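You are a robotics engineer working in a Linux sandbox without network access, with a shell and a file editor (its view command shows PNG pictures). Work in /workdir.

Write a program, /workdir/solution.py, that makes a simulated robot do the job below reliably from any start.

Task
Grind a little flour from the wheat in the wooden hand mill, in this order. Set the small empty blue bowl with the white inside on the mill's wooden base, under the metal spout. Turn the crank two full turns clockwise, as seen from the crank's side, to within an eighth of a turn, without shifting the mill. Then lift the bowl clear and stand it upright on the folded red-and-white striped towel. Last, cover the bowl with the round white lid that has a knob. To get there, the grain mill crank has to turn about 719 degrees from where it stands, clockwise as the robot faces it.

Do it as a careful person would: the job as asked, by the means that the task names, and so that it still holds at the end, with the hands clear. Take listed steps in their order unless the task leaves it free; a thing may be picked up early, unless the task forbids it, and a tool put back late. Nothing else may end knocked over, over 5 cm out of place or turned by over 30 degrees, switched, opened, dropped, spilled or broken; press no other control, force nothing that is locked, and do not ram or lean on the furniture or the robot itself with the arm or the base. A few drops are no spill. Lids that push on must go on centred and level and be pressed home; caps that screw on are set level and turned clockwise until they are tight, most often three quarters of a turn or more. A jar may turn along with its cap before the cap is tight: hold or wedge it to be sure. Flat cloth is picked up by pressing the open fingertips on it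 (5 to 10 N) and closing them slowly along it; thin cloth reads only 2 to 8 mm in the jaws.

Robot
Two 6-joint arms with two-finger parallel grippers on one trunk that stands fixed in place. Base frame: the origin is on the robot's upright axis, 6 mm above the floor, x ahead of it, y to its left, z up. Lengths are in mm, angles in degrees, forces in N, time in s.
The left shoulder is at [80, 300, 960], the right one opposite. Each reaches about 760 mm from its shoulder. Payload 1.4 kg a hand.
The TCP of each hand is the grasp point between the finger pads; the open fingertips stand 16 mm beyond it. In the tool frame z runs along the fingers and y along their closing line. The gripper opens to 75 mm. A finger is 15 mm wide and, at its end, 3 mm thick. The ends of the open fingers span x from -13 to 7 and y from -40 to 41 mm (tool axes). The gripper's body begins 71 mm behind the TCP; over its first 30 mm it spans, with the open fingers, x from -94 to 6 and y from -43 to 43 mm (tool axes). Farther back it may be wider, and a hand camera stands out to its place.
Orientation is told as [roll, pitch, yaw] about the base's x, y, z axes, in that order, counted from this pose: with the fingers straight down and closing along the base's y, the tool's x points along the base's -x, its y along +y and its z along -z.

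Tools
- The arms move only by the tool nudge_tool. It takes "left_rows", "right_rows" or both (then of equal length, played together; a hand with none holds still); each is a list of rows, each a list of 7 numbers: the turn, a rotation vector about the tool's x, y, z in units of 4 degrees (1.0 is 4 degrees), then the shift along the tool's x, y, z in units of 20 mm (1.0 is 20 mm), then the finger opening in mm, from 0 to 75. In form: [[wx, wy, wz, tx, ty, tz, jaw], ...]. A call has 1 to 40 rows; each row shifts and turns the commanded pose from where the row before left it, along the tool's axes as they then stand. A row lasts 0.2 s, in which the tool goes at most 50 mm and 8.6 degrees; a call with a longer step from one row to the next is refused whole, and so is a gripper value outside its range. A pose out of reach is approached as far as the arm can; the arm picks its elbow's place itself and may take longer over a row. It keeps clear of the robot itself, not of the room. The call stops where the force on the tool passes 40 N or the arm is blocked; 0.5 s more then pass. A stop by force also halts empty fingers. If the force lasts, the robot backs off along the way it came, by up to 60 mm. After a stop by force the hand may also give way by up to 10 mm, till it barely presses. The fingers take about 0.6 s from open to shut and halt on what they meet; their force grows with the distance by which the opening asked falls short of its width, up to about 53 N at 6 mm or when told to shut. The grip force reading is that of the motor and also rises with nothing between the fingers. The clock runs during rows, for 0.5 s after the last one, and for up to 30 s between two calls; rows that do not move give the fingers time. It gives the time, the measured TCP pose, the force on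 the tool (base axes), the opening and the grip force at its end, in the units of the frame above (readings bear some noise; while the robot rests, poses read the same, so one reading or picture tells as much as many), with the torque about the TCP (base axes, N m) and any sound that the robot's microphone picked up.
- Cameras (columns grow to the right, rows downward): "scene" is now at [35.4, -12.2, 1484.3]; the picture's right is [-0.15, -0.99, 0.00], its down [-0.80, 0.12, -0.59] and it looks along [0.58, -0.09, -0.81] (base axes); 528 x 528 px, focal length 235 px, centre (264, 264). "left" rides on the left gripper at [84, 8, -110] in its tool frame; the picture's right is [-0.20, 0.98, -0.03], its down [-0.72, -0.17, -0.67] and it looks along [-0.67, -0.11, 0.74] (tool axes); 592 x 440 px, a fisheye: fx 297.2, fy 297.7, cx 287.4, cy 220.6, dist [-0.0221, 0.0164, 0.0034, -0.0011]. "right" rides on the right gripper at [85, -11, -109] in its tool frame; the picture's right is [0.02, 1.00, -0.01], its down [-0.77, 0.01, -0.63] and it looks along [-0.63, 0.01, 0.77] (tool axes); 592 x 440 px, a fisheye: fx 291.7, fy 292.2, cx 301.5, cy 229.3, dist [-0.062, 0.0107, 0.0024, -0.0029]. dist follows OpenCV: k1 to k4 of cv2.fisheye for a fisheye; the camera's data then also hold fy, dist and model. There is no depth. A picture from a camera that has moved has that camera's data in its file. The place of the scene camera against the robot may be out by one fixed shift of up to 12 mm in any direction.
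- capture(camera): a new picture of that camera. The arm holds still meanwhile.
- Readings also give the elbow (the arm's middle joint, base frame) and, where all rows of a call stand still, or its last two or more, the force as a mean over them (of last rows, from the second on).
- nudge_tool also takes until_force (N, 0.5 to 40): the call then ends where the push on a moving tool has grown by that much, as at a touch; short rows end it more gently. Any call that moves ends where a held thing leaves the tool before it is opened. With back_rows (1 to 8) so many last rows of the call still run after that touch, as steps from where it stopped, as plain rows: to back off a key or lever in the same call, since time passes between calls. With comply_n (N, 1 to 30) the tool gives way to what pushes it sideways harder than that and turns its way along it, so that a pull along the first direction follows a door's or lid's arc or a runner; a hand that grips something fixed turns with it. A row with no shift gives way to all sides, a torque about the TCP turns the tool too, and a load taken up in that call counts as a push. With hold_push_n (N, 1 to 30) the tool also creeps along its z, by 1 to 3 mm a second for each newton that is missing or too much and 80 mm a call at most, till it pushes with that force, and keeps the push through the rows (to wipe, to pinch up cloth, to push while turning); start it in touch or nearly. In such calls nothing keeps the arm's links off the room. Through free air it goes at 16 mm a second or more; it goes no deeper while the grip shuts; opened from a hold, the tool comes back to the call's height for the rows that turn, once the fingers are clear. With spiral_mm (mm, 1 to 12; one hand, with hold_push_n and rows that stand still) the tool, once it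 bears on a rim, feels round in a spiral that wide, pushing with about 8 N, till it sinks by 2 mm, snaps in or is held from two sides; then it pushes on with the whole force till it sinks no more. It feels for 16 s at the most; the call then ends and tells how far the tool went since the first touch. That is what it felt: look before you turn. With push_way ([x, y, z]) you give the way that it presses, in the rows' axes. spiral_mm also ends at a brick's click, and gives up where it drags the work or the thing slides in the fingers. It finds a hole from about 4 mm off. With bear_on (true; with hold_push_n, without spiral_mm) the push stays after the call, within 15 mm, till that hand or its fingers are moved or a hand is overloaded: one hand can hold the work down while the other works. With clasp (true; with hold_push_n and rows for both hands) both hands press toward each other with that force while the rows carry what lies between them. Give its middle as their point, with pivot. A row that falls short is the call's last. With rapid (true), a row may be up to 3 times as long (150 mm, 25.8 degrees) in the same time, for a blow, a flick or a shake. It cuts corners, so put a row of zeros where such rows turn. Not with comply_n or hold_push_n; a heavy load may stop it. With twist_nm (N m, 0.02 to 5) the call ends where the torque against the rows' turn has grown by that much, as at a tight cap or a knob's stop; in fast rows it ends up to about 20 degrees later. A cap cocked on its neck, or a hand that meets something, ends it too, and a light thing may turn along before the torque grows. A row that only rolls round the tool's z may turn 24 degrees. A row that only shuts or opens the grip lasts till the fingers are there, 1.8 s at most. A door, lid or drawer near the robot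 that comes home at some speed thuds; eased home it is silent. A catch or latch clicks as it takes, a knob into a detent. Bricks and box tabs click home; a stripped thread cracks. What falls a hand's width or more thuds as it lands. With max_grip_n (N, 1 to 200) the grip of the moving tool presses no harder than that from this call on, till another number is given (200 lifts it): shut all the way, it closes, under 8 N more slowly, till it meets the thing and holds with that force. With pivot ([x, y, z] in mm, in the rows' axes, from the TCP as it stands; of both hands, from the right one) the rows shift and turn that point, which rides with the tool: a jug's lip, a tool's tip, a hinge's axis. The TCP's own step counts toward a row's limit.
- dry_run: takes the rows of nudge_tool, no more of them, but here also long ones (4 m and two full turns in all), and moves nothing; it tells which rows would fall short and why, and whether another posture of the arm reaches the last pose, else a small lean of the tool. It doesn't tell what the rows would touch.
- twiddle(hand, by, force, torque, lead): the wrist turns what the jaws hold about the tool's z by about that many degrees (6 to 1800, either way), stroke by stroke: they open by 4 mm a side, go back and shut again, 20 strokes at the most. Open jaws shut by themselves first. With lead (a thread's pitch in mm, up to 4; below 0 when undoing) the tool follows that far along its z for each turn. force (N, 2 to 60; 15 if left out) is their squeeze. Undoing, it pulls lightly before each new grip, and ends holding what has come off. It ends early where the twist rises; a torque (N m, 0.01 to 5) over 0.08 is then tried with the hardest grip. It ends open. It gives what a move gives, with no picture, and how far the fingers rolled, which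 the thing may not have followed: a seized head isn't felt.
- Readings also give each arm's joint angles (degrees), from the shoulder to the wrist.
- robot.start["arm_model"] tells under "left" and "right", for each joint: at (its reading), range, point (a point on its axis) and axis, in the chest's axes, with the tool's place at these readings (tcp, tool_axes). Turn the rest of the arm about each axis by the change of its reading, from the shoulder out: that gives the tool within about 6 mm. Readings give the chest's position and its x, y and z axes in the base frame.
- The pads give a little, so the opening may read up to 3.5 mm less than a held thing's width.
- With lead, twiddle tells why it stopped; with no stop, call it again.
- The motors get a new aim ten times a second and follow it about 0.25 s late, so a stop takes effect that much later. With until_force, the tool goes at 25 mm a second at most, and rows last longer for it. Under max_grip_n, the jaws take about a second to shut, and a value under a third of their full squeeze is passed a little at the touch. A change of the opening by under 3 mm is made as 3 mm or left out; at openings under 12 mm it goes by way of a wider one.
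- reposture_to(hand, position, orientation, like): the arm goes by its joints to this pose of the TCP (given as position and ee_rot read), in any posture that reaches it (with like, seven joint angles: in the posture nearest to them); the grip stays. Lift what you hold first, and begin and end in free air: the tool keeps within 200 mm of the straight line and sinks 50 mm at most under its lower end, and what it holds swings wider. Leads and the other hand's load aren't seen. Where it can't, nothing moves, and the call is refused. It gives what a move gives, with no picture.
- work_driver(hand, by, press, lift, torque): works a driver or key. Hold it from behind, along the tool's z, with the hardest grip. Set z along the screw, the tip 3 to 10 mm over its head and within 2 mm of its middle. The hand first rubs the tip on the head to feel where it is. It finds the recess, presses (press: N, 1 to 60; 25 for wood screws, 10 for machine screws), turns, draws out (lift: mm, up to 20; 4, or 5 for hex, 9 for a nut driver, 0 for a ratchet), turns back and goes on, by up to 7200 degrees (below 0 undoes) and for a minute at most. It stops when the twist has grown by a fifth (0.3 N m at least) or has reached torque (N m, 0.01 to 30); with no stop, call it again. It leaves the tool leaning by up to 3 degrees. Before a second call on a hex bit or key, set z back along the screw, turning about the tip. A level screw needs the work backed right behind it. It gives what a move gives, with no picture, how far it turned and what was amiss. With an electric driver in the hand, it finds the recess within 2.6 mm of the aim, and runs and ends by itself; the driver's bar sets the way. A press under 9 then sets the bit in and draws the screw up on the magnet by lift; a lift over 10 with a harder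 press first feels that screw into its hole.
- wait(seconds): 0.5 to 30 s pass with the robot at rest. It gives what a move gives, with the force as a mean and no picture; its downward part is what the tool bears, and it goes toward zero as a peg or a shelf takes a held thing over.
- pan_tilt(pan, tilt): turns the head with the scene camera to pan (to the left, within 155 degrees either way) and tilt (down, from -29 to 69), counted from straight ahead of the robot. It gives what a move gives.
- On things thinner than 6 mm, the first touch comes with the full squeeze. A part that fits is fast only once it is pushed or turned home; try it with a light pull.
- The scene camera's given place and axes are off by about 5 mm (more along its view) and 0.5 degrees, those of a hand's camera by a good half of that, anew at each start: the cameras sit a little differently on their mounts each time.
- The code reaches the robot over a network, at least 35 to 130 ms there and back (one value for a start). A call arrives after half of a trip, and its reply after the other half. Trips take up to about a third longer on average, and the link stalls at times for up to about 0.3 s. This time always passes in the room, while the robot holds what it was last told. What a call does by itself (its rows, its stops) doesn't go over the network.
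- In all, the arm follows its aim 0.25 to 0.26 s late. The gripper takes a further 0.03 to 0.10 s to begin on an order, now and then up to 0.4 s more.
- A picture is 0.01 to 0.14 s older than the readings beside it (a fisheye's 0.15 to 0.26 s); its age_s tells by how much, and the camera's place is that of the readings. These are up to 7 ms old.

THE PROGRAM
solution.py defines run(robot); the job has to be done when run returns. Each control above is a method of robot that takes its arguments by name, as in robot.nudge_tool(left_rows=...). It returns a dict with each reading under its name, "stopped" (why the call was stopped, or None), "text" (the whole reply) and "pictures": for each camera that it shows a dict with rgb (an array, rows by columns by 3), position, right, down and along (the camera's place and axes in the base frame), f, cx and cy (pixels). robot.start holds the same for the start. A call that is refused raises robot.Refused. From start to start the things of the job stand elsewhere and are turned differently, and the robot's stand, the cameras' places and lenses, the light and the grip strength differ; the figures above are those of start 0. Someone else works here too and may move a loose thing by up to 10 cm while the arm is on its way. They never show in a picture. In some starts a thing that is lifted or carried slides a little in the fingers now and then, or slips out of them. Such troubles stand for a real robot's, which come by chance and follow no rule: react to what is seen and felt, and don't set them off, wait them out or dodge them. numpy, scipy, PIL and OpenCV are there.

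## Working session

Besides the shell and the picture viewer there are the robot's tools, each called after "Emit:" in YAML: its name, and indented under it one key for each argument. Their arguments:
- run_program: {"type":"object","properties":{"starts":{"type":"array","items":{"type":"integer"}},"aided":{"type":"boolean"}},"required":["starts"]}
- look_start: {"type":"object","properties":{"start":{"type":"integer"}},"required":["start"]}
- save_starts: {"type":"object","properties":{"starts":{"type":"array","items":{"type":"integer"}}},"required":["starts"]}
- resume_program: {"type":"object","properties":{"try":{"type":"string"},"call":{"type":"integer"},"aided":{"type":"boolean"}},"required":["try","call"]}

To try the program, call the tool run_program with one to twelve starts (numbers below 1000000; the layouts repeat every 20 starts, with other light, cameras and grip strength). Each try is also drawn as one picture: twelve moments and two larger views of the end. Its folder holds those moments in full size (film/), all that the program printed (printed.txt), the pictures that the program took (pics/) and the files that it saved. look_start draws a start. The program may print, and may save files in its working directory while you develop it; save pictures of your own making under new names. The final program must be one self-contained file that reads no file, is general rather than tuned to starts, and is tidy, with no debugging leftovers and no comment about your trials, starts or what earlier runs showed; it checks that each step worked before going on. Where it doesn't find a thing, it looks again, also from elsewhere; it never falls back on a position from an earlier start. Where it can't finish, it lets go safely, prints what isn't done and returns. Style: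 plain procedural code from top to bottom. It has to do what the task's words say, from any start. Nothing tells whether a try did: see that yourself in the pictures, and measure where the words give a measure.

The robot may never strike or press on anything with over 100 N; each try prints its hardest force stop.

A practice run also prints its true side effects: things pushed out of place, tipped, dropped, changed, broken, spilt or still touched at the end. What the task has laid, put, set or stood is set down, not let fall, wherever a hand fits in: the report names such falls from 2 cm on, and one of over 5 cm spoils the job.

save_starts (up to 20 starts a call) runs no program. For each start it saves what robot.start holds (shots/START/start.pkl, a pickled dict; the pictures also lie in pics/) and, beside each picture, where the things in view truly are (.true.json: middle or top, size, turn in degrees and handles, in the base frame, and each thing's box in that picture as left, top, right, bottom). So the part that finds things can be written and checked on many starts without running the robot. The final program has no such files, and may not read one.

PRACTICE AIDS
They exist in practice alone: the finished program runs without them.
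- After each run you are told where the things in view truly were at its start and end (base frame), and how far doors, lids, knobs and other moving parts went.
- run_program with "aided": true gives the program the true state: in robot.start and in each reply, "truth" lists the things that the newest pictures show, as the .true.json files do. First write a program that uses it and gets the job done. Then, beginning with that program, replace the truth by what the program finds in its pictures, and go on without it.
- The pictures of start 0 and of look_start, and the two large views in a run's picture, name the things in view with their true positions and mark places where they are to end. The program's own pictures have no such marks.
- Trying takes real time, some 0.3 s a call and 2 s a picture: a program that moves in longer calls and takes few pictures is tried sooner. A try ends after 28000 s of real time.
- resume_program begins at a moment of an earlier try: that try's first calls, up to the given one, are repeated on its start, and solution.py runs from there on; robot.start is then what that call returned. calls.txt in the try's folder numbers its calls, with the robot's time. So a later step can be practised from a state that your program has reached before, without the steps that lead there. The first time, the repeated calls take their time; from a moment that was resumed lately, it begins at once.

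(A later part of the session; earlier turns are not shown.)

```bash
cd /workdir && ls runs | tail -30 && for r in runs/024_*; do echo == $r; cut -c1-230 $r/trace.txt | grep -v stroke | grep -v "crank True" | head -70; done
```

```text
018_start11212
018_start12313
018_start13414
018_start14518
018_start8908
018_start9010
019_start13414
019_start9010
020_start15605
020_start16702
020_start17806
020_start18917
020_start20009
020_start21116
020_start22214
021_start23300
021_start24401
021_start25503
021_start26604
021_start27707
021_start28815
021_start29919
023_start22214
023_start29919
023_start31012
023_start31117
024_start32000
024_start32108
024_start32215
024_start32314
== runs/024_start32000
[0@5] scene True s 0.919 crank -2/0.7 0.95 bowl 1.16 [-1.  0.  1.] lid 1.36 [2. 3. 2.] towel 1.18 [2. 1. 1.] mill 0.88 [1. 2. 4.] 49 29.5s
DISPLACED bowl [-36.7  31.3   0. ]
bowl>mill right cost 0.2 tilt 47 side 49 spot [0 0]
 [1@8] look right bowl True all 0.64, bowl 0.08, bowl 0.11, bowl 0.91 d [-4.5  6.7  1.2] r [-2.1 -3.  -2.6] 1.9s
 [2@12] look right bowl True all 0.96, bowl 0.91 d [-1.6 -0.4  3.2] r [0.1 0.2 0.1] 1.5s
 approach [ 38.  18. 122.  -6.  -3. -15.] tip 0 gap 17 bias [-12.5  12.6   0.6] [ 0.6 -0.  -0.1 -0.2  4.7 -0.4]
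 @16 grip True 5.9 [ 2.1  0.4 -0.2] [ 0.5 -1.  -0. ]
 [3@23] look right mill True bowl 0.61, all 0.86, mill 0.79 d [ 2.7 -1.4 -0.1] r [0.3 0.2 0.8] | rel err [-2.  -0.4 -0.7] lean 3/4 2.0s
 [4@27] look right mill True bowl 0.58, bowl 0.58, bowl 0.53, all 0.76, mill 0.57, mill 0.57, mill 0.58 d [-0.2 -0.3 -0. ] r [ 0.2 -0.2  0. ] | rel err [ 0.6 -0.7 -0.5] lean 0/2 3.9s
 approach [ 23.  29.  99.   6.   5. -10.] tip 0 gap 13 bias [-10.6   9.3   0.1] [ 0.5 -0.  -0.1 -0.4  3.5 -0.7]
 @34 lower [ 1.  1. 11.] [1. 0. 8.] [1. 1. 6.] [ 0. -0.  3.] [1. 0. 2.] [2. 1. 0.] [2. 1. 0.] [ 0.3 -0.6  0.1]
[5@38] scene True s 0.919 crank -1/0.7 0.94 bowl 1.17 [2. 1. 0.] lid 1.35 [2. 3. 2.] towel 1.22 [1. 1. 1.] mill 0.87 [3. 1. 1.] 9 2.7s
crank right 2.7 (55, 0)
[16@113] scene True s 0.919 crank 715/716.2 0.93 bowl 1.11 [1. 1. 0.] lid 1.35 [2. 3. 2.] towel 1.22 [1. 2. 1.] mill 0.87 [3. 1. 1.] 9 2.6s
bowl>towel right cost 0.2 tilt 47 side 49 spot [0. 0.]
 [17@116] look right bowl True all 0.90, bowl 0.91 d [-0.6 -3.1  0. ] r [ 0.  -0.3  1.1] 1.7s
 [18@120] look right bowl True all 0.77, bowl 0.74 d [-1.5  3.  -0. ] r [-0.1 -0.2  0.2] 1.5s
 approach [24. 30. 97.  6.  6. -8.] tip 0 gap 17 bias [-5.7  5.2  0.9] [ 0.3  0.2 -0.2 -0.4  2.4 -1.2]
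 @124 grip True 5.3 [ 3.  -2.7 -1. ] [-0.1 -1.  -0.6]
DISPLACED towel [-61.  -36.1   0. ]
 [19@130] look right towel False bowl 0.64, all 0.75, towel 0.17, towel 0.18, towel 0.18 d [0. 0. 0.] r [0. 0. 0.] | rel err [60.3 39.2  0.8] lean 5/4 1.9s
 approach None  bias [-5.7  5.2  0.9] [ 0.3  0.2 -0.2 -0.4  2.4 -1.2]
 @142 lower [-0. -1. 20.] [ 2.  1. 18.] [ 4.  1. 17.] [ 2.  0. 11.] [ 3.  0. 10.] [ 4.  1. 10.] [5. 1. 9.] [4. 1. 8.] [4. 1. 8.] [4. 1. 8.] [ 1.4 -5.1 -0.4]
[20@146] scene True s 0.919 crank 715/716.4 0.92 bowl 1.14 [2. 0. 0.] lid 1.35 [2. 3. 2.] towel 0.96 [  2. -45.   1.] mill 0.84 [3. 1. 1.] 9 2.6s
bowl>towel right cost 0.2 tilt 47 side 49 spot [0. 0.]
 [21@149] look right bowl True all 0.95, bowl 0.93 d [ 1.  -0.9 -0. ] r [0.1 0.2 0.1] 1.8s
 [22@153] look right bowl True all 0.83, bowl 0.78 d [-0.7  1.1  0.3] r [-0.1 -0.1 -0.3] 1.7s
 approach [23. 33. 93.  8.  6. -9.] tip 0 gap 14 bias [-5.1  5.8  1.5] [ 0.3  0.2 -0.2 -0.3  2.5 -1.1]
 @157 grip True 6.2 [ 2.4 -2.9 -0.6] [-0.3 -1.1 -0.1]
 [23@163] look right towel True bowl 0.73, all 0.96, towel 0.80 d [-3.7 -1.2 -0.2] r [-0.3 -0.4 -1.5] | rel err [-6.8 44.1  1.9] lean 5/5 1.7s
 [24@166] look right towel True bowl 0.70, all 0.99, towel 0.81 d [1.3 0.2 0.3] r [0.  0.2 0.2] | rel err [-4.8 43.5  2.4] lean 1/1 1.5s
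 approach [ 32.  49.  65.  22.   8. -11.] tip 0 gap 18 bias [-8.2  7.6  1.3] [ 0.3  0.2 -0.2 -0.2  3.7 -0.5]
 @175 lower [-1.  3. 22.] [ 1. -0. 22.] [ 1. -1. 17.] [-0. -1. 12.] [ 1. -0.  9.] [2. 1. 6.] [4. 2. 2.] [5. 2. 0.] [4. 1. 0.] [ 0.4 -2.5 -0. ]
[25@179] scene True s 0.919 crank 714/716.5 0.92 bowl 1.17 [ 3. -0. -0.] lid 1.35 [2. 3. 2.] towel 0.97 [  1. -12.   1.] mill 0.92 [3. 1. 1.] 9 2.6s
bowl>towel right cost 0.3 tilt 47 side 49 spot [0. 0.]
 [26@182] look right bowl True all 0.93, bowl 0.99 d [ 5.3 -2.9  0.3] r [0.1 1.  0.9] 1.8s
 [27@185] look right bowl True all 0.91, bowl 0.86 d [-2.   0.4  0.1] r [ 0.  -0.4 -0.1] 1.6s
 approach [32. 49. 68. 16.  6. -8.] tip 0 gap 15 bias [-4.   5.3  3.2] [ 0.1  0.2 -0.2  0.2  2.6 -0.9]
 @189 grip True 7.6 [ 3.1 -2.8 -3.9] [-0.7 -1.1 -0.1]
 [28@197] look right towel True bowl 0.72, all 0.92, towel 0.52, towel 0.76 d [-3.8  3.1 -2.3] r [-0.2 -0.5 -1.1] | rel err [-2.1  1.2  0. ] lean 3/4 1.7s
 [29@202] look right towel True bowl 0.71, all 0.99, towel 0.91 d [ 0.5 -1.2  1. ] r [ 0.1 -0.   0.1] | rel err [-3.  -1.2  0.5] lean 3/2 1.6s
 approach [ 36.  54.  60.  21.   8. -11.] tip 0 gap 8 bias [-8.2  7.6  1.3] [ 0.3  0.3 -0.1 -0.2  3.8 -0.3]
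 @210 lower [-3.  3. 17.] [-0. -1. 13.] [ 1. -0.  9.] [1. 1. 7.] [3. 1. 4.] [5. 3. 1.] [ 5.  2. -0.] [4. 1. 0.] [ 0.8 -2.3 -0.1]
[30@214] scene True s 0.919 crank 715/716.5 0.94 bowl 1.04 [2. 2. 1.] lid 1.35 [2. 3. 2.] towel 1.09 [1. 1. 1.] mill 0.94 [2. 1. 1.] 9 2.6s
DISPLACED lid [-4.5 70.6  0. ]
lid>bowl left cost 0.0 tilt 46 side 0 spot [0 0]
 [31@217] look left lid False all 0.63, lid 0.18, lid 0.19, lid 0.20 d [0. 0. 0.] r [0. 0. 0.] 2.4s
 approach None  bias [0. 0. 0.] [0. 0. 0. 0. 0. 0.]
[32@219] scene True s 0.919 crank 715/716.5 0.94 bowl 1.04 [2. 2. 1.] lid 1.7 [2. 3. 2.] towel 1.07 [1. 1. 1.] mill 0.93 [2. 1. 1.] 23 7.4s
lid>bowl left cost 0.0 tilt 46 side 0 spot [0 0]
 [33@222] look left lid True all 0.94, lid 1.33 d [-1.4  4.4 -0.3] r [-0.6 -0.1 -0.5] 1.7s
 [34@225] look left lid True all 0.90, lid 1.29 d [-0.1 -0.3 -0.4] r [ 0.1  0.1 -0. ] 1.8s
 approach [-18.  17. 123.  -5.  -2.  -1.] tip 0 gap 15 bias [-1.1  5.2 -1. ] [ 0.2 -0.1  0.1 -0.1  0.9  0.1]
 @229 grip True 28.0 [ 2.4 -1.  -0.2] [-0.3 -1.1 -0. ]
DISPLACED bowl [ 20.3 -34.2   0. ]
 [35@236] look left bowl True lid 0.61, all 0.70, bowl 0.17, bowl 0.17, bowl 0.92 d [ 0.1 -1.6 -5.2] r [ 0.   0.2 -0.2] | rel err [-1.9  2.4  0.6] lean 5/5 1.9s
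 [36@239] look left bowl True lid 0.55, lid 0.54, lid 0.54, all 0.90, bowl 0.77 d [ 1.2 -3.3 -0.2] r [-0.1 -0.1 -0.7] | rel err [ 1.4 -0.1 -0.1] lean 1/0 2.5s
 approach [-28.  52.  51.  29.  -2.  -1.] tip 0 gap 15 bias [ 1.1  3.9 -3.3] [-0.   0.2  0.2 -0.5  1.5  0.5]
 @244 lower [-1. -0. 11.] [-1. -0.  5.] [ 0. -1.  1.] [ 2. -1.  0.] [ 2. -1.  0.] [-0.1  0.2 -0.1]
[37@248] scene True s 0.919 crank 714/716.5 0.92 bowl None [ 5. -2. -1.] lid 1.48 [ 3.  1. -1.] towel None [1. 1. 1.] mill 0.93 [3. 1. 1.] 5 1.9s
The flour is ground, and the bowl stands covered on the towel.
== runs/024_start32108
[0@5] scene True s 0.980 crank -2/0.6 1.07 bowl 1.26 [-5.  2.  7.] lid 1.48 [-3.  6.  6.] towel 1.38 [1. 4. 6.] mill 0.97 [-2.  1.  6.] 51 26.9s
DISPLACED bowl [  1.  -48.6   0. ]
bowl>mill left cost 0.2 tilt 47 side 52 spot [0 0]
 [1@8] look left bowl True all 0.65, bowl 0.09, bowl 0.10, bowl 0.91 d [-9.7  3.7  4.8] r [-1.2  1.3  0.6] 2.2s
 [2@13] look left bowl True all 0.79, bowl 0.86 d [ 0.1 -1.2 -1.3] r [-0.1  0.3 -0.3] 1.6s
 approach [ -7.  12. 115.   6.  11.  -5.] tip 0 gap 19 bias [-3.9  4.   4.6] [ 0.2 -0.3  0.   1.4  1.1 -1.2]
 @18 grip True 4.8 [ 0.9 -1.4 -1.7] [-0.2 -0.3  0. ]
 [3@24] look left mill True bowl 0.71, all 0.68, mill 0.74 d [2.9 1.4 0. ] r [ 0.6  0.2 -0.4] | rel err [-1.1  3.2  2.8] lean 2/2 2.2s
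 [4@27] look left mill True bowl 0.66, all 0.75, mill 0.78 d [-1.3 -3.  -2.1] r [-0.  -0.5  0.6] | rel err [-2.4  0.9  2.6] lean 1/1 2.3s
 approach [-19.  38.  72.  22.   6. -12.] tip 0 gap 17 bias [-3.2  2.2  3.7] [ 0.1 -0.1  0.   1.2  0.4 -1. ]
 @36 lower [ 1.  0. 21.] [ 1. -0. 22.] [-0.  0. 15.] [ 1.  0. 12.] [ 0. -0.  7.] [ 1. -1.  2.] [ 3. -1.  2.] [ 3. -2.  2.] [ 3. -1.  2.] [-0.9 -1.6  0.4]
[5@40] scene True s 0.980 crank -2/0.7 1.03 bowl 1.23 [-4.  0.  7.] lid 1.49 [-3.  6.  6.] towel 1.41 [-1.  3.  6.] mill 0.95 [-3.  0.  6.] 9 2.9s
crank right 1.8 (60, 0)
[16@115] scene True s 0.980 crank 707/709.0 1.05 bowl 1.2 [-3.  0.  7.] lid 1.48 [-3.  6.  6.] towel 1.41 [-1.  4.  6.] mill 0.94 [-3.  1.  6.] 9 2.8s
bowl>towel left cost 0.2 tilt 47 side 52 spot [0. 0.]
 [17@118] look left bowl True all 0.85, bowl 1.00 d [-0.3  0.   2.6] r [-0.3  0.3 -0.1] 1.7s
 [18@121] look left bowl True all 0.83, bowl 0.95 d [-0.5 -0.9 -1.2] r [-0.  -0.3  0.5] 1.8s
 approach [-18.  40.  68.  24.   7. -10.] tip 0 gap 20 bias [-4.1  1.7  4.1] [ 0.  -0.2 -0.   1.1  0.3 -1.5]
 @124 grip True 4.3 [-0.  -4.  -1.6] [-0.7  0.1 -0.2]
DISPLACED towel [-13.9  76.7   0. ]
 [19@130] look left towel True bowl 0.71, all 0.71, towel 0.31, towel 0.32, towel 0.32 d [ 1.6  1.3 -0.5] r [-0.4  0.  -0.3] | rel err [ 13.9 -77.6   3.5] lean 2/3 2.1s
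 [20@135] look left towel True bowl 0.73, all 0.75, towel 0.32, towel 0.32, towel 0.33 d [-0.1  1.5  0.8] r [-0.4 -0.2 -0.3] | rel err [  8.9 -72.6   8.9] lean 5/5 2.1s
 approach [ 8. 40. 69. 30. 12. -8.] tip 0 gap 16 bias [-2.8  5.8  4.2] [ 0.3 -0.1 -0.1  1.1  1.4 -1.4]
 @143 lower [-1.  1. 18.] [-0.  0. 16.] [ 2.  0. 13.] [ 4.  0. 10.] [ 5. -1.  8.] [ 5. -1.  6.] [ 4. -1.  6.] [ 3. -1.  6.] [-0.6 -3.8 -0.1]
[21@147] scene True s 0.980 crank 706/709.0 1.06 bowl 0.91 [2. 3. 2.] lid 1.49 [-3.  6.  6.] towel 0.92 [-14.  52.   6.] mill 0.99 [-3.  1.  6.] 23 6.3s
bowl>towel left cost 0.2 tilt 47 side 52 spot [0. 0.]
 [22@151] look left bowl False all 0.64, bowl 0.23, bowl 0.24, bowl 0.25 d [0. 0. 0.] r [0. 0. 0.] 2.2s
 approach None  bias [-2.8  5.8  4.2] [ 0.3 -0.1 -0.1  1.1  1.4 -1.4]
[23@153] scene True s 0.980 crank 706/709.0 1.05 bowl 0.91 [-8.  2. 10.] lid 1.49 [-3.  6.  6.] towel 0.94 [-15.  52.   6.] mill 0.99 [-3.  1.  6.] 23 6.2s
bowl>towel left cost 0.2 tilt 47 side 52 spot [0. 0.]
 [24@157] look left bowl False all 0.61, bowl 0.26, bowl 0.33, bowl 0.33 d [0. 0. 0.] r [0. 0. 0.] 2.3s
 approach None  bias [-2.8  5.8  4.2] [ 0.3 -0.1 -0.1  1.1  1.4 -1.4]
[25@159] scene True s 0.980 crank 707/709.0 1.04 bowl 0.9 [-6. -1. 10.] lid 1.48 [-3.  6.  6.] towel 0.93 [-14.  52.   6.] mill 0.99 [-3.  1.  6.] 23 6.0s
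bowl>towel left cost 0.2 tilt 47 side 52 spot [0. 0.]
 [26@163] look left bowl False all 0.62, bowl 0.28, bowl 0.30, bowl 0.30 d [0. 0. 0.] r [0. 0. 0.] 2.3s
 approach None  bias [-2.8  5.8  4.2] [ 0.3 -0.1 -0.1  1.1  1.4 -1.4]
[27@165] scene True s 0.980 crank 706/709.0 1.06 bowl 0.91 [-5. -1. 10.] lid 1.49 [-3.  6.  6.] towel 0.93 [-14.  52.   6.] mill 0.99 [-3.  1.  6.] 23 5.9s
bowl>towel left cost 0.2 tilt 47 side 52 spot [0. 0.]
 [28@169] look left bowl False all 0.62, bowl 0.28, bowl 0.31, bowl 0.31 d [0. 0. 0.] r [0. 0. 0.] 2.2s
 approach None  bias [-2.8  5.8  4.2] [ 0.3 -0.1 -0.1  1.1  1.4 -1.4]
[29@171] scene True s 0.980 crank 707/709.0 1.05 bowl 0.92 [-6. -1. 10.] lid 1.48 [-3.  6.  6.] towel 0.92 [-15.  52.   6.] mill 0.99 [-4.  1.  6.] 23 6.0s
Not done: standing the bowl on the towel, and covering it.
== runs/024_start32215
[0@5] scene True s 1.082 crank -1/0.6 1.02 bowl 1.25 [10. -2.  4.] lid 1.4 [12. -0.  3.] towel 1.37 [13. -2.  3.] mill 0.82 [12. -4.  3.] 51 27.9s
DISPLACED bowl [-32.8  74.3   0. ]
bowl>mill right cost 0.3 tilt 47 side 57 spot [0 0]
 [1@8] look right bowl False all 0.58, all 0.44, all 0.43, bowl 0.07, bowl 0.15, bowl 0.16 d [0. 0. 0.] r [0. 0. 0.] 5.3s
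 approach None  bias [0. 0. 0.] [0. 0. 0. 0. 0. 0.]
[2@11] scene True s 1.082 crank -1/0.6 1.0 bowl 1.21 [10. -2.  4.] lid 1.34 [12. -0.  3.] towel 1.34 [13. -2.  3.] mill 0.81 [11. -4.  3.] 23 6.4s
bowl>mill right cost 0.3 tilt 47 side 57 spot [0 0]
 [3@14] look right bowl True all 0.92, bowl 0.89 d [ 0.1 -3.3  4.7] r [ 1.2 -0.4 -2.1] 1.8s
 [4@18] look right bowl True all 0.89, bowl 0.83 d [ 0.7  1.1 -0. ] r [-0.   0.2  0.2] 1.7s
 approach [ 21.  -3. 108.  29.   6. -14.] tip 0 gap 24 bias [ 0.2 -0.3  2.4] [-0.4 -0.2 -0.2 -0.1  0.4  1.8]
 @21 grip True 8.6 [ 2.6 -0.6 -1.6] [-0.4 -0.2 -0.1]
 [5@26] look right mill True bowl 0.65, all 0.96, mill 0.77 d [ 0.8  2.9 -2.9] r [ 0.  -0.3  0.2] | rel err [-0.3  3.2  0.3] lean 2/3 2.3s
 [6@29] look right mill True bowl 0.64, all 0.83, mill 0.77 d [-0.5 -2.1  0.5] r [ 0.2 -0.1  0.2] | rel err [-0.5  1.   1.1] lean 0/2 2.4s
 approach [  1.  25.  68.  42.   6. -15.] tip 0 gap 21 bias [-1.  -0.9 -0.4] [-0.4 -0.1 -0.1 -0.6  0.   1.7]
 @35 lower [ 0.  0. 21.] [ 1.  1. 13.] [ 1. -0.  4.] [ 3. -0.  3.] [ 2. -1.  2.] [ 2. -0.  2.] [ 0.3 -0.5  0.6]
[7@39] scene True s 1.082 crank -0/0.6 0.99 bowl 1.14 [11. -5.  3.] lid 1.42 [12. -0.  3.] towel 1.39 [13. -2.  3.] mill 0.8 [11. -4.  3.] 9 3.0s
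crank right 3.0 (60, -15)
[18@115] scene True s 1.082 crank 715/715.4 0.98 bowl 1.12 [11. -5.  3.] lid 1.43 [12. -0.  3.] towel 1.39 [13. -2.  3.] mill 0.8 [10. -4.  3.] 9 3.1s
bowl>towel right cost 0.4 tilt 50 side 57 spot [-12.5  -6.3]
 [19@118] look right bowl True all 0.97, bowl 0.73 d [-0.6  2.5 -0.6] r [ 0.1 -0.4  0.2] 2.0s
 [20@122] look right bowl True all 0.81, bowl 0.65 d [ 0.8  2.  -0.3] r [0.1 0.1 0.5] 1.8s
 approach [  2.  23.  72.  35.   8. -12.] tip 0 gap 27 bias [-1.7 -1.4  3.9] [-0.4  0.4 -0.3 -0.5 -0.2  1.5]
 @127 grip True 6.8 [ 0.2 -2.9 -4.2] [-0.4  0.1 -0.3]
DISPLACED towel [78.7 59.   0. ]
 [21@132] look right towel True bowl 0.52, bowl 0.53, bowl 0.52, all 0.51, all 0.51, all 0.55, towel 0.26, towel 0.27, towel 0.28 d [ 3.1  5.  -0.2] r [ 0.6 -3.5  2.2] | rel err [-82.7 -50.5   6. ] lean 15/13 5.4s
 [22@135] look right towel True bowl 0.54, bowl 0.52, bowl 0.54, all 0.65, towel 0.64 d [-5.   8.1 13.8] r [2.3 2.3 0.1] | rel err [-94.2 -41.   18.3] lean 16/14 2.4s
 [23@138] look right towel True bowl 0.60, all 0.51, all 0.53, all 0.56, towel 0.56, towel 0.56, towel 0.56 d [12.7 -3.2 -4.1] r [-0.6 -0.4 -3.3] | rel err [-83.3 -47.7  14.2] lean 12/10 4.7s
 [24@143] look right towel True bowl 0.63, all 0.52, all 0.50, all 0.46, towel 0.57, towel 0.55, towel 0.55 d [ 1.3 -2.   1. ] r [ 0.1  0.3 -0.5] | rel err [-82.3 -49.8  16.3] lean 11/9 4.8s
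 approach [ 16.  50.  43.  28. -12. -30.] tip 12 gap 13 bias [5.8 4.6 4.9] [-0.2  0.3 -0.7 -2.4  0.6  4. ]
 @154 lower [-2. -4. 36.] [-1. -1. 34.] [ 0. -0. 26.] [ 2.  1. 18.] [ 3.  1. 15.] [ 3.  1. 14.] [ 2.  0. 13.] [ 1.  1. 12.] [ 1.  0. 11.] [ 1. -0. 11.] [ 0. -0. 11.] [ 1.1 -4.8  0.2]
[25@158] scene True s 1.082 crank 715/715.5 0.99 bowl 0.92 [12. -1.  4.] lid 1.43 [12. -0.  3.] towel 1.33 [13. -2.  3.] mill 0.85 [11. -4.  3.] 23 6.9s
bowl>towel right cost 1032.5 tilt 65 side 57 spot [-12.6  -6.2]
 [26@161] look right bowl True all 0.92, bowl 0.84 d [-11.2 -15.9 -17. ] r [ 0.7 -0.9  0.7] 1.9s
 approach None  bias [ -9.7  -7.3 -13.7] [-1.1  0.5 -0.5 -3.8 -1.   3.7]
[27@163] scene True s 1.082 crank 715/715.5 0.99 bowl 0.93 [10. -0.  5.] lid 1.43 [12. -0.  3.] towel 1.33 [13. -2.  3.] mill 0.85 [11. -4.  3.] 9 2.7s
bowl>towel right cost 2108.1 tilt 71 side 57 spot [-12.5  -6.4]
 [28@166] look right bowl True all 0.90, bowl 0.89 d [-3.6 -2.6  2.2] r [-0.1 -0.1  0.7] 1.9s
 [29@172] look right bowl True all 0.76, bowl 0.82 d [5.5 8.3 2.5] r [ 0.4 -0.7  1. ] 1.5s
 [30@178] look right bowl True all 0.82, bowl 0.75 d [2.4 1.4 0.3] r [ 0.2  1.  -0.7] 1.5s
 [31@184] look right bowl True all 0.90, bowl 0.91 d [-2.4 -3.9 -1.4] r [-0.8  0.6  1.1] 1.7s
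 approach [ 15.  50.  44.  19. -18. -24.] tip 0 gap -17 bias [-2.1 -8.8 -6.6] [-1.   0.4 -0.3 -2.5 -2.8  2.7]
 @190 grip True 5.2 [2.2 0.6 3.1] [-1.   3.2  0.5]
The right arm stopped: stopped in row 13 (right hand): the arm was blocked; the commanded pose is now the measured one
 approach None  bias [-2.1 -8.8 -6.6] [-1.   0.4 -0.3 -2.5 -2.8  2.7]
The right arm stopped: stopped in row 2 (right hand): the force on the tool passed its limit at 40 N (the readings are from after the stop); the commanded pose is now the measured one
 @201 lower [-3. -3.  3.] [ 1. -1.  2.] [ 2. -0. 12.] [6. 0. 4.] [-0.3 -2.1  0.3]
The right arm stopped: stopped in row 36 (right hand): the arm was blocked; the commanded pose is now the measured one
[32@205] scene False s 1.082 crank 715/715.5 1.04 bowl 0.89 [12. -2.  2.] lid 1.38 [12. -0.  3.] towel 1.39 [-63. -31.   3.] mill 0.89 [11. -4.  3.] 37 8.8s
[33@209] scene False s 1.082 crank 715/715.5 1.04 bowl 0.88 [11. -1.  2.] lid 1.37 [11.  1.  3.] towel 1.37 [-63. -31.   3.] mill 0.91 [ 9. -3.  3.] 23 6.7s
[34@213] scene False s 1.082 crank 714/715.5 1.05 bowl 0.91 [13. -3.  2.] lid 1.37 [12. -1.  3.] towel 1.38 [-63. -31.   3.] mill 0.87 [11. -5.  3.] 23 6.5s
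[35@217] scene False s 1.082 crank 715/715.5 1.05 bowl 0.9 [12. -1.  2.] lid 1.38 [12. -0.  3.] towel 1.37 [-63. -31.   3.] mill 0.91 [11. -4.  3.] 23 6.5s
Not done: standing the bowl on the towel, and covering it.
== runs/024_start32314
[0@5] scene True s 1.049 crank -1/0.6 0.95 bowl 1.24 [5. 2. 9.] lid 1.42 [9. 6. 9.] towel 1.29 [10.  3.  9.] mill 0.93 [7. 0. 9.] 51 31.4s
DISPLACED bowl [-57.2  27.7   0. ]
bowl>mill right cost 0.2 tilt 47 side 56 spot [0 0]
 [1@8] look right bowl True all 0.51, all 0.58, all 0.57, bowl 0.63 d [-42.   39.5 -24.1] r [ -4.6   2.1 -15. ] 4.9s
 [2@12] look right bowl True all 0.65, bowl 0.62 d [ 1.3 -8.2 14.8] r [ 0.6 -4.3  0.3] 1.8s
 [3@15] look right bowl True all 0.63, bowl 0.58, bowl 0.58, bowl 0.58 d [-1.2 -6.2  2.8] r [0.8 0.5 0.2] 2.3s
 approach [ 45.  23.  81.  23. -10. -26.] tip 0 gap 24 bias [-47.3  43.5   6.5] [ 1.8  1.4  0.7  2.8 12.6 10.7]
 @19 grip True 6.9 [3.5 2.4 4.3] [ 0.3 -1.  -0.3]
 [4@25] look right mill False bowl 0.67, all 0.55, all 0.59, all 0.44, mill 0.08, mill 0.08, mill 0.08 d [0. 0. 0.] r [0. 0. 0.] | rel err [-62.5  28.4  -2. ] lean 7/11 5.8s
 approach None  bias [-47.3  43.5   6.5] [ 1.8  1.4  0.7  2.8 12.6 10.7]
 @35 lower [ 1. -0. 18.] [-0.  1. 13.] [1. 2. 9.] [3. 4. 8.] [3. 4. 7.] [2. 3. 7.] [2. 2. 6.] [2. 2. 6.] [ 2.3 -3.1  0.3]
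[5@39] scene True s 1.049 crank -1/0.8 0.94 bowl 1.16 [4. 2. 9.] lid 1.42 [10.  6.  9.] towel 1.3 [11.  3.  9.] mill 0.95 [7. 1. 9.] 23 6.5s
bowl>mill right cost 0.3 tilt 50 side 56 spot [0 0]
 [6@42] look right bowl True all 0.50, all 0.51, all 1.04, bowl 1.10 d [ 57.6 -42.    0.2] r [ 0.7  2.6 11.7] 5.0s
 [7@45] look right bowl True all 0.84, bowl 0.94 d [ 0.3  0.1 -0.5] r [ 0.1 -0.2  0.1] 1.8s
 approach [53. 33. 69. 23. 15. -7.] tip 0 gap 23 bias [ 7.1  2.7 12.9] [-2.1  1.9  0.6  3.3 -0.6  1.9]
 @49 grip True 6.0 [ 4.5 -1.   0.6] [-0.3 -0.6 -0.8]
 [8@55] look right mill True bowl 0.61, all 0.86, mill 0.54, mill 0.54, mill 0.54 d [1.2 4.7 1.5] r [0.3 0.  0.4] | rel err [ 1.1 -1.   0. ] lean 6/6 3.7s
 [9@58] look right mill True bowl 0.62, all 0.86, mill 0.62 d [1.3 1.6 0.6] r [ 0.2 -0.3  0.1] | rel err [ 1.4 -1.6 -0.5] lean 1/2 2.2s
 approach [ 35.  28.  73.  23.  15. -14.] tip 0 gap 20 bias [ 9.4  5.4 13.6] [-1.9  2.   0.5  2.8 -1.   2. ]
 @62 lower [1. 0. 3.] [1. 0. 2.] [ 1. -0.  2.] [ 1. -0.  2.] [-0.7  0.7 -0.2]
[10@66] scene True s 1.049 crank -1/0.8 0.94 bowl 1.12 [7. 1. 9.] lid 1.42 [9. 6. 9.] towel 1.33 [10.  2.  9.] mill 0.92 [7. 1. 9.] 9 3.0s
crank right 2.7 (60, 0)
[21@141] scene True s 1.049 crank 707/708.9 0.97 bowl 1.09 [6. 1. 9.] lid 1.42 [10.  6.  9.] towel 1.33 [9. 2. 9.] mill 0.91 [7. 1. 9.] 9 3.0s
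bowl>towel left cost 1.1 tilt 56 side 56 spot [-12.6   6.1]
 [22@144] look left bowl True all 0.96, bowl 1.01 d [6.3 3.4 8.8] r [ 1.  -0.8 -1.7] 1.9s
 [23@147] look left bowl True all 0.79, bowl 0.77 d [-1.8 -2.7 -1.1] r [ 0.2 -0.  -0.4] 1.7s
 approach [-32.  42.  56.  28. -11. -25.] tip 0 gap 26 bias [5.6 1.4 5.1] [-0.  -0.2 -0.2 -0.   0.9  2.4]
 @152 grip True 8.1 [-0.7 -2.4  1.5] [-0.6  0.2 -0.1]
DISPLACED towel [-32.   33.4   0. ]
 [24@158] look left towel True bowl 0.58, bowl 0.57, bowl 0.58, all 0.71, towel 0.14, towel 0.50, towel 0.53 d [1.1 4.5 0.6] r [-0.4  0.6  1.3] | rel err [ 10.9 -27.4  -5.7] lean 4/3 2.7s
 [25@163] look left towel True bowl 0.62, all 0.75, towel 0.46, towel 0.53, towel 0.54 d [-1.3 -1.4 -0.7] r [ 0.2 -1.2 -0.6] | rel err [  1.7 -24.9  -1.1] lean 5/6 2.2s
 [26@166] look left towel True bowl 0.59, bowl 0.59, bowl 0.59, all 0.95, towel 0.59, towel 0.59, towel 0.76 d [ 1.   1.6 -0.4] r [-0.1 -0.8 -0.4] | rel err [-3.5  3.2  0.2] lean 2/1 2.6s
 [27@169] look left towel True bowl 0.64, all 1.06, towel 0.90 d [-1.   1.3  0.4] r [0.2 0.3 0.6] | rel err [-5.6  1.9  1.4] lean 1/1 1.8s
 approach [-10.  45.  52.  31.   8. -17.] tip 0 gap 17 bias [1.9 3.5 1.2] [ 0.4 -0.2 -0.2 -1.1  0.6  2. ]
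 @176 lower [ 1.  2. 21.] [ 1.  0. 17.] [ 2. -1.  8.] [ 3. -1.  7.] [ 3. -2.  5.] [ 2. -1.  3.] [ 1. -1.  3.] [-0.3 -1.3  0.4]
[28@180] scene True s 1.049 crank 708/708.9 0.98 bowl 1.04 [14.  5.  5.] lid 1.42 [9. 6. 9.] towel 1.22 [9. 2. 9.] mill 0.95 [7. 1. 9.] 9 3.0s
DISPLACED lid [ 44.3 -17.3   0. ]
lid>bowl left cost 5.2 tilt 55 side 0 spot [0 0]
 [29@183] look left lid True all 0.45, all 0.47, all 0.61, lid 0.90 d [ 44.9 -18.1   2.1] r [ 1.3  1.4 -3.8] 5.0s
 [30@187] look left lid True all 0.73, lid 0.96 d [ 2.1  1.6 -0.2] r [-1.4  0.4 -1. ] 1.5s
 approach [  4.  11. 108.   6.  -4.  -4.] tip 0 gap 13 bias [43.2  3.1 16.4] [-0.8  1.9 -0.9 -0.7  3.5  4.1]
 @191 grip True 31.8 [ 0.   0.4 -1.5] [ 0.1 -0.1  0.3]
DISPLACED bowl [26.2 23.3  0. ]
 [31@196] look left bowl True lid 0.69, all 0.48, all 0.49, all 0.61, bowl 0.93 d [ 3.7 48.8  4.2] r [-0.   1.5 -3. ] | rel err [12.2  4.5  3.7] lean 5/4 4.1s
 [32@199] look left bowl True lid 0.68, all 0.52, all 0.51, all 0.52, bowl 0.71 d [-11.1  -5.9  -0.6] r [-0.8 -1.5  0.4] | rel err [-0.9 -0.1  3.1] lean 1/1 3.8s
 [33@203] look left bowl True lid 0.70, all 0.37, all 0.36, all 0.52, bowl 0.41, bowl 0.41, bowl 0.42 d [-23.1  -6.4  13.1] r [-1.8  4.   0.4] | rel err [-24.3  -3.4  16.5] lean 3/3 4.2s
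 [34@207] look left bowl True lid 0.69, all 0.46, all 0.53, all 0.41, bowl 0.31, bowl 0.31, bowl 0.31 d [-2.9 -2.6 -2.8] r [ 0.1 -0.3  1.5] | rel err [-25.1  -5.9  12.6] lean 4/7 4.1s
 approach [-17.  45.  50.  23.  -4.  -6.] tip 3 gap 20 bias [25.  28.7 25.6] [ 0.9  0.3 -0.9  3.7  7.2  2.8]
 @215 lower [ 0.  1. 20.] [ 2.  0. 14.] [ 6. -1. 13.] [ 4. -0. 12.] [ 3. -0. 13.] [ 2. -0. 12.] [ 2. -0. 12.] [ 1. -1. 11.] [-1.1 -4.7 -0. ]
[35@219] scene True s 1.049 crank 707/708.9 0.98 bowl None [39. 28.  6.] lid 1.15 [12.  3.  7.] towel None [8. 2. 9.] mill 0.95 [7. 1. 9.] 5 2.0s
bowl>towel left cost 1036.4 tilt 62 side -56 spot [-24.4 -11.6]
 [36@222] look left bowl True all 0.68, bowl 0.46, bowl 0.47, bowl 0.47 d [ -2.7 -13.7 -13.4] r [ 2.3 -2.6  5.6] 1.8s
 [37@225] look left bowl True all 0.64, bowl 0.48, bowl 0.41, bowl 0.37 d [-0.6 -1.2 -0.6] r [ 0.2 -0.3  0.5] 1.8s
 approach [-12.  42.  60.  23.  35.  35.] tip 0 gap -7 bias [6.  5.9 7.2] [ 0.   0.2 -0.7  0.2 -0.1  1.2]
 @230 grip False 42.0 [ 5.8 -2.3 24.6] [ -2.1 -11.1  -1.2]
[38@234] scene True s 1.049 crank 708/708.9 0.98 bowl None [39. 24. 13.] lid 1.16 [ 0. -0. 16.] towel None [8. 2. 9.] mill 0.95 [7. 1. 9.] 19 6.3s
bowl>towel left cost 1036.2 tilt 65 side -56 spot [-14.    0.1]
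 [39@237] look left bowl False all 0.52, all 0.52, all 0.51, bowl 0.25, bowl 0.37, bowl 0.37 d [0. 0. 0.] r [0. 0. 0.] 5.1s
 approach None  bias [6.  5.9 7.2] [ 0.   0.2 -0.7  0.2 -0.1  1.2]
[40@239] scene True s 1.049 crank 707/708.9 0.97 bowl None [39. 24. 13.] lid 1.17 [ 0.  0. 16.] towel None [8. 2. 9.] mill 0.95 [7. 1. 9.] 19 6.5s
bowl>towel left cost 1036.3 tilt 65 side -56 spot [-14.    0.1]
 [41@242] look left bowl False all 0.53, all 0.53, all 0.50, bowl 0.18, bowl 0.37, bowl 0.37 d [0. 0. 0.] r [0. 0. 0.] 5.3s
 approach None  bias [6.  5.9 7.2] [ 0.   0.2 -0.7  0.2 -0.1  1.2]
[42@244] scene True s 1.049 crank 707/708.9 0.97 bowl None [39. 24. 13.] lid 1.16 [ 0. -0. 16.] towel None [8. 2. 9.] mill 0.96 [7. 1. 9.] 19 7.0s
bowl>towel left cost 1036.3 tilt 65 side -56 spot [-14.    0.1]
 [43@248] look left bowl True all 0.56, all 0.53, all 0.49, bowl 0.49, bowl 0.51, bowl 0.52 d [ 1.1 -1.9  1.6] r [ 0.2  0.6 -0.8] 5.0s
 [44@251] look left bowl True all 0.51, all 0.51, all 0.50, bowl 0.42, bowl 0.53, bowl 0.53 d [-7.8  0.8  1.3] r [ 0.8 -2.4  2.1] 4.5s
 [45@254] look left bowl True all 0.58, all 0.65, bowl 0.74 d [-0.8 -2.9  0.7] r [-0.3 -1.1 -1.8] 2.7s
 approach [-20.  46.  54.  17.   8.  15.] tip 0 gap -8 bias [-5.2  5.8 -0.2] [-0.5 -0.1 -0.8 -1.8 -0.9  2.7]
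```

```bash
cd /workdir && ls runs/024_start32000 && cat runs/024_start32000/printed.txt && ls dev && cat dev/replay.py dev/show2.py dev/scenes.py
```

```text
calls.txt
film
film.png
log.pkl
pics
printed.txt
solution.py
trace.txt
The flour is ground, and the bowl stands covered on the towel. 248 calls 130 s cpu
absent.py
bowlq.py
build.sh
bundle.py
cast.pkl
cast.py
circ.py
crops.py
ed.py
err.pkl
f1.py
f2.py
f3.py
f4.py
fake.py
finds.py
first.py
firsts.py
geo.py
held.py
hide.py
kin.py
lag.py
lib.py
lidc.py
loaded.py
low.py
m0.png
m1.png
m1.py
m2.png
m3.png
m4.png
manh.py
mont.py
moved.py
off.py
offplan.py
ortho.py
ov.py
over3.py
plan0.py
quals.py
replay.py
s1.py
s2.py
scenes.py
seeds.py
seeds2.py
sfm.py
shape.py
show.py
show2.py
stub.py
survey.py
t.jpg
t.png
t2.png
tile.py
top.py
tow.py
trims.py
truth.py
exec(open('dev/lib.py').read())
for a in sys.argv[1:]:
    if '=' in a: exec('K.'+a)
exec(open('dev/stub.py').read())
for run_ in [a for a in sys.argv[1:] if '=' not in a]:
    name,_,ids=run_.partition(':'); L,C=load_log(name); W=None; LOG.clear(); print(name)
    for i,l in enumerate(L):
        if ids and (str(i) not in ids.split(',') and l['kind'] not in ids): LOG.append(0); continue
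        job,arm=revive(l); TR.update(l['truth']); LAST['picture']=None
        if W is not None:
            job.scale,job.counter=W.scale,W.counter
            if arm: job.things=dict(W.things); set_crank(job,job.crank)
        if arm: look(job,arm,l['target'],l.get('doubt',(10,))[0])
        else: find_all(job,scene_view(job)); W=job
exec(open('dev/lib.py').read())
T=[]
for a in sys.argv[1:]:
    name,_,ids=a.partition(':'); L,C=load_log(name)
    for i in map(int,ids.split(',')):
        job,arm=revive(L[i],'after'); T.append(draw(job,view_for(job,arm),f'{name} {i}'))
sheet(T,3,.85,'dev/t.jpg')
import cv2,glob,sys,numpy as np,json
rows=[]
for R in sys.argv[1:]:
    R,_,c=R.partition(':'); P=np.array(eval(c),float)
    F=sorted(glob.glob(f'runs/{R}/pics/*scene.png'))[1:]; T=[]
    print(R,[f.split('/')[-1][:-4].replace('_scene','S').replace('_left','l').replace('_right','r') for f in sorted(glob.glob(f'runs/{R}/pics/*.png'))])
    for f in F:
        j=json.load(open(f[:-4]+'.json')); d=P-j['position']; z=d@j['along']
        u=(j['cx']+j['f']*(d@j['right'])/z,j['cy']+j['f']*(d@j['down'])/z)
        t=cv2.resize(cv2.getRectSubPix(cv2.imread(f),(190,120),u),None,fx=2,fy=2,interpolation=cv2.INTER_CUBIC)
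        cv2.putText(t,R[9:]+' '+f.split('/')[-1][:3],(3,14),0,.5,(0,255,255),1); T.append(t)
    while len(T)%4: T.append(T[0]*0)
    rows+=[np.hstack(T[i:i+4]) for i in range(0,len(T),4)]
cv2.imwrite('dev/t.jpg',np.vstack(rows))
```

```bash
cd /workdir && ls runs/*/log.pkl | wc -l && ls -d runs/*/log.pkl | tr '\n' ' ' && ls shots | tr '\n' ' ' && cat dev/fake.py | head -60 && cat dev/quals.py dev/off.py
```

```text
32
runs/007_start0/log.pkl runs/008_start1/log.pkl runs/008_start12/log.pkl runs/008_start3/log.pkl runs/009_start0/log.pkl runs/009_start1/log.pkl runs/009_start12/log.pkl runs/009_start19/log.pkl runs/010_start22/log.pkl runs/010_start23/log.pkl runs/010_start24/log.pkl runs/010_start25/log.pkl runs/010_start26/log.pkl runs/010_start27/log.pkl runs/010_start28/log.pkl runs/010_start29/log.pkl runs/010_start30/log.pkl runs/010_start31/log.pkl runs/010_start33/log.pkl runs/010_start34/log.pkl runs/012_start52/log.pkl runs/012_start58/log.pkl runs/019_start13414/log.pkl runs/019_start9010/log.pkl runs/023_start22214/log.pkl runs/023_start29919/log.pkl runs/023_start31012/log.pkl runs/023_start31117/log.pkl runs/024_start32000/log.pkl runs/024_start32108/log.pkl runs/024_start32215/log.pkl runs/024_start32314/log.pkl 0 1 10 11 12 13 14 15 16 17 18 19 2 200 201 202 203 204 206 207 208 209 210 211 212 213 214 215 216 217 218 219 220 222 22214 223 224 225 226 227 229 230 232 234 237 238 239 240 242 243 244 245 246 247 249 250 252 254 257 258 259 260 262 263 264 265 266 267 269 272 277 278 279 29919 3 4 5 6 6705 7 8 9 exec(open('dev/lib.py').read())
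import geo
class Robot:
    Refused=KeyError
    def __init__(s,i):
        s.start=pickle.load(open(f'shots/{i}/start.pkl','rb')); s.r=dict(s.start); s.n=0; s.t=0; s.floor=-1e9
    def nudge_tool(s,**k):
        h='left' if 'left_rows' in k else 'right'; a=SimpleNamespace(name=h); p,A=read_pose(SimpleNamespace(reply=s.r),a)
        for row in np.array(k[h+'_rows']):
            assert length(row[:3])*4<8.6 and length(row[3:6])*20<50,row
            p=p+A@row[3:6]*20; A=A@rotation(row[:3]*4); p[2]=max(p[2],s.floor)
            s.slack=min(s.slack,slack(inverse(ARM_BASE[h],p,A))[0])
        s.r=dict(s.r); s.r[h+'_position']=p; s.r[h+'_ee_rot']=Rotation.from_matrix(A@FINGERS_DOWN).as_euler('xyz',degrees=True); s.n+=1; s.t+=.6+.2*len(k[h+'_rows'])
        return s.r
holds=lambda *a:True
def look(job,arm,target,d): job.robot.t+=2; return True
scene_view=lambda job:None
find=lambda *a:True
def find_all(job,view,k):
    if not job.things:
        T=geo.truth(I); z=job.counter=T['prep bowl']['foot_top_z'][0]; job.scale=(z+6)/916
        if 'grain mill' in T: job.things['mill']=true_pose(T,'mill',job.scale,z)
        else:
            c=T['grain mill crank']; F=turn('z',np.degrees(np.arctan2(c['axis'][1],c['axis'][0]))); job.things['mill']=(c['pivot']-F@[-66,-120,149]*job.scale,F)
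        for n in ('bowl','lid','towel'): job.things[n]=true_pose(T,n,job.scale,z)
        set_crank(job,0)
    return True
_l=lower
def lower(job,arm,p,a):
    job.robot.floor=p[2]; _l(job,arm,p,a); job.robot.floor=-1e9
    print(f'{arm.name[0]} c{P[0]:.0f} tilt {180-lean_of(arm.grasp[1]):.0f} tip {lean_of(a@arm.grasp[1].T):.0f} gap {clearance(job,arm,inverse(arm.base,p,a),OPENING[arm.load],arm.load)[0]:.0f} elb {inverse(arm.base,p,a)[0,2]:.0f} spot {length(np.array(job.spots["towel"])):.0f}|',end=' '); job.high=0; job.gap=99
_p=plan_transfer; P=[0]
def plan_transfer(*a):
    r=_p(*a); P[0]=r[0]; return r
_c=plan_crank
def plan_crank(job):
    r=_c(job); print(f'crank {r[1].name[0]} c{r[0]:.0f} {r[2]} |',end=' '); return r
_pl=play
def play(job,arm,path,**k):
    if arm.load and arm.jaw==0 and len(path)>3:
        p,A,_=forward(arm.base,path); job.high=max(getattr(job,'high',0),(p-A@arm.grasp[1].T@arm.grasp[0])[:,2].max()-job.counter); job.gap=min(getattr(job,'gap',99),clearance(job,arm,path,0,arm.load).min())
    return _pl(job,arm,path,**k)
for I in map(int,sys.argv[1:]):
    R=Robot(I); R.slack=99; t=time.time(); print(I,end=' ')
    try: run(R); print('    calls',R.n,'t',round(R.t),'slack',round(R.slack),'cpu',round(time.time()-t),flush=True)
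    except KeyError as e: print('missing',e)
import re,glob,sys,pickle
from collections import defaultdict
R=defaultdict(list)
for d in [d for p in sys.argv[1:] for d in glob.glob(f'runs/{p}')]:
    stage=0; what=''
    for line in open(d+'/trace.txt'):
        if re.match(r'(bowl|lid)>|crank ',line): stage=0; what=line.split()[0]
        if line.startswith(' approach'): stage=0
        m=re.search(r'\[(\d+)@\d+\] look \w+ (\w+) (True|False) (.*?) d \[',line)
        if m:
            best={}
            for f in m[4].split(', '):
                n,q=f.split(); best[n]=max(best.get(n,-9),float(q))
            for n,q in best.items(): R[(what,m[2],min(stage,2 if what=='crank' else 1),n)].append((q,d.split('start')[1]+':'+m[1]))
            stage+=1
        m=re.search(r'\[(\d+)@\d+\] scene',line)
        if m:
            for n,q in re.findall(r'(bowl|lid|towel|mill) ([\d.]+) \[',line): R[('scene','',0,n)].append((float(q),d.split('start')[1]+':'+m[1]))
for k in sorted(R): print(*k,len(R[k]),' '.join(f'{q}({w})' for q,w in sorted(R[k])[:4]))
exec(open('dev/lib.py').read())
for run_ in sys.argv[1:]:
    L,C=load_log(run_); out=[]
    for a,b in zip(L[:-1],L[1:]):
        if a['kind']=='look' and b['kind']=='scene':
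            job,arm=revive(a,'after')
            if arm.load!='lid' or not a['ok']: continue
            f=unit(tool_pose(job,arm)[1][:,2]*FLAT); F=np.array([f,np.cross(UP,f),UP])
            T=b['truth']; d=np.array(T[NAMES['lid']]['centre'])-T[NAMES['bowl']]['centre']; j2,_=revive(b,'after')
            print(run_,'true',F@d,'seen',F@(j2.things['lid'][0]-j2.things['bowl'][0]),'tilt',T[NAMES['lid']].get('tilt'),T[NAMES['bowl']].get('tilt'),'bowl moved',F@(np.array(T[NAMES['bowl']]['centre'])-a['truth'][NAMES['bowl']]['centre']))
```

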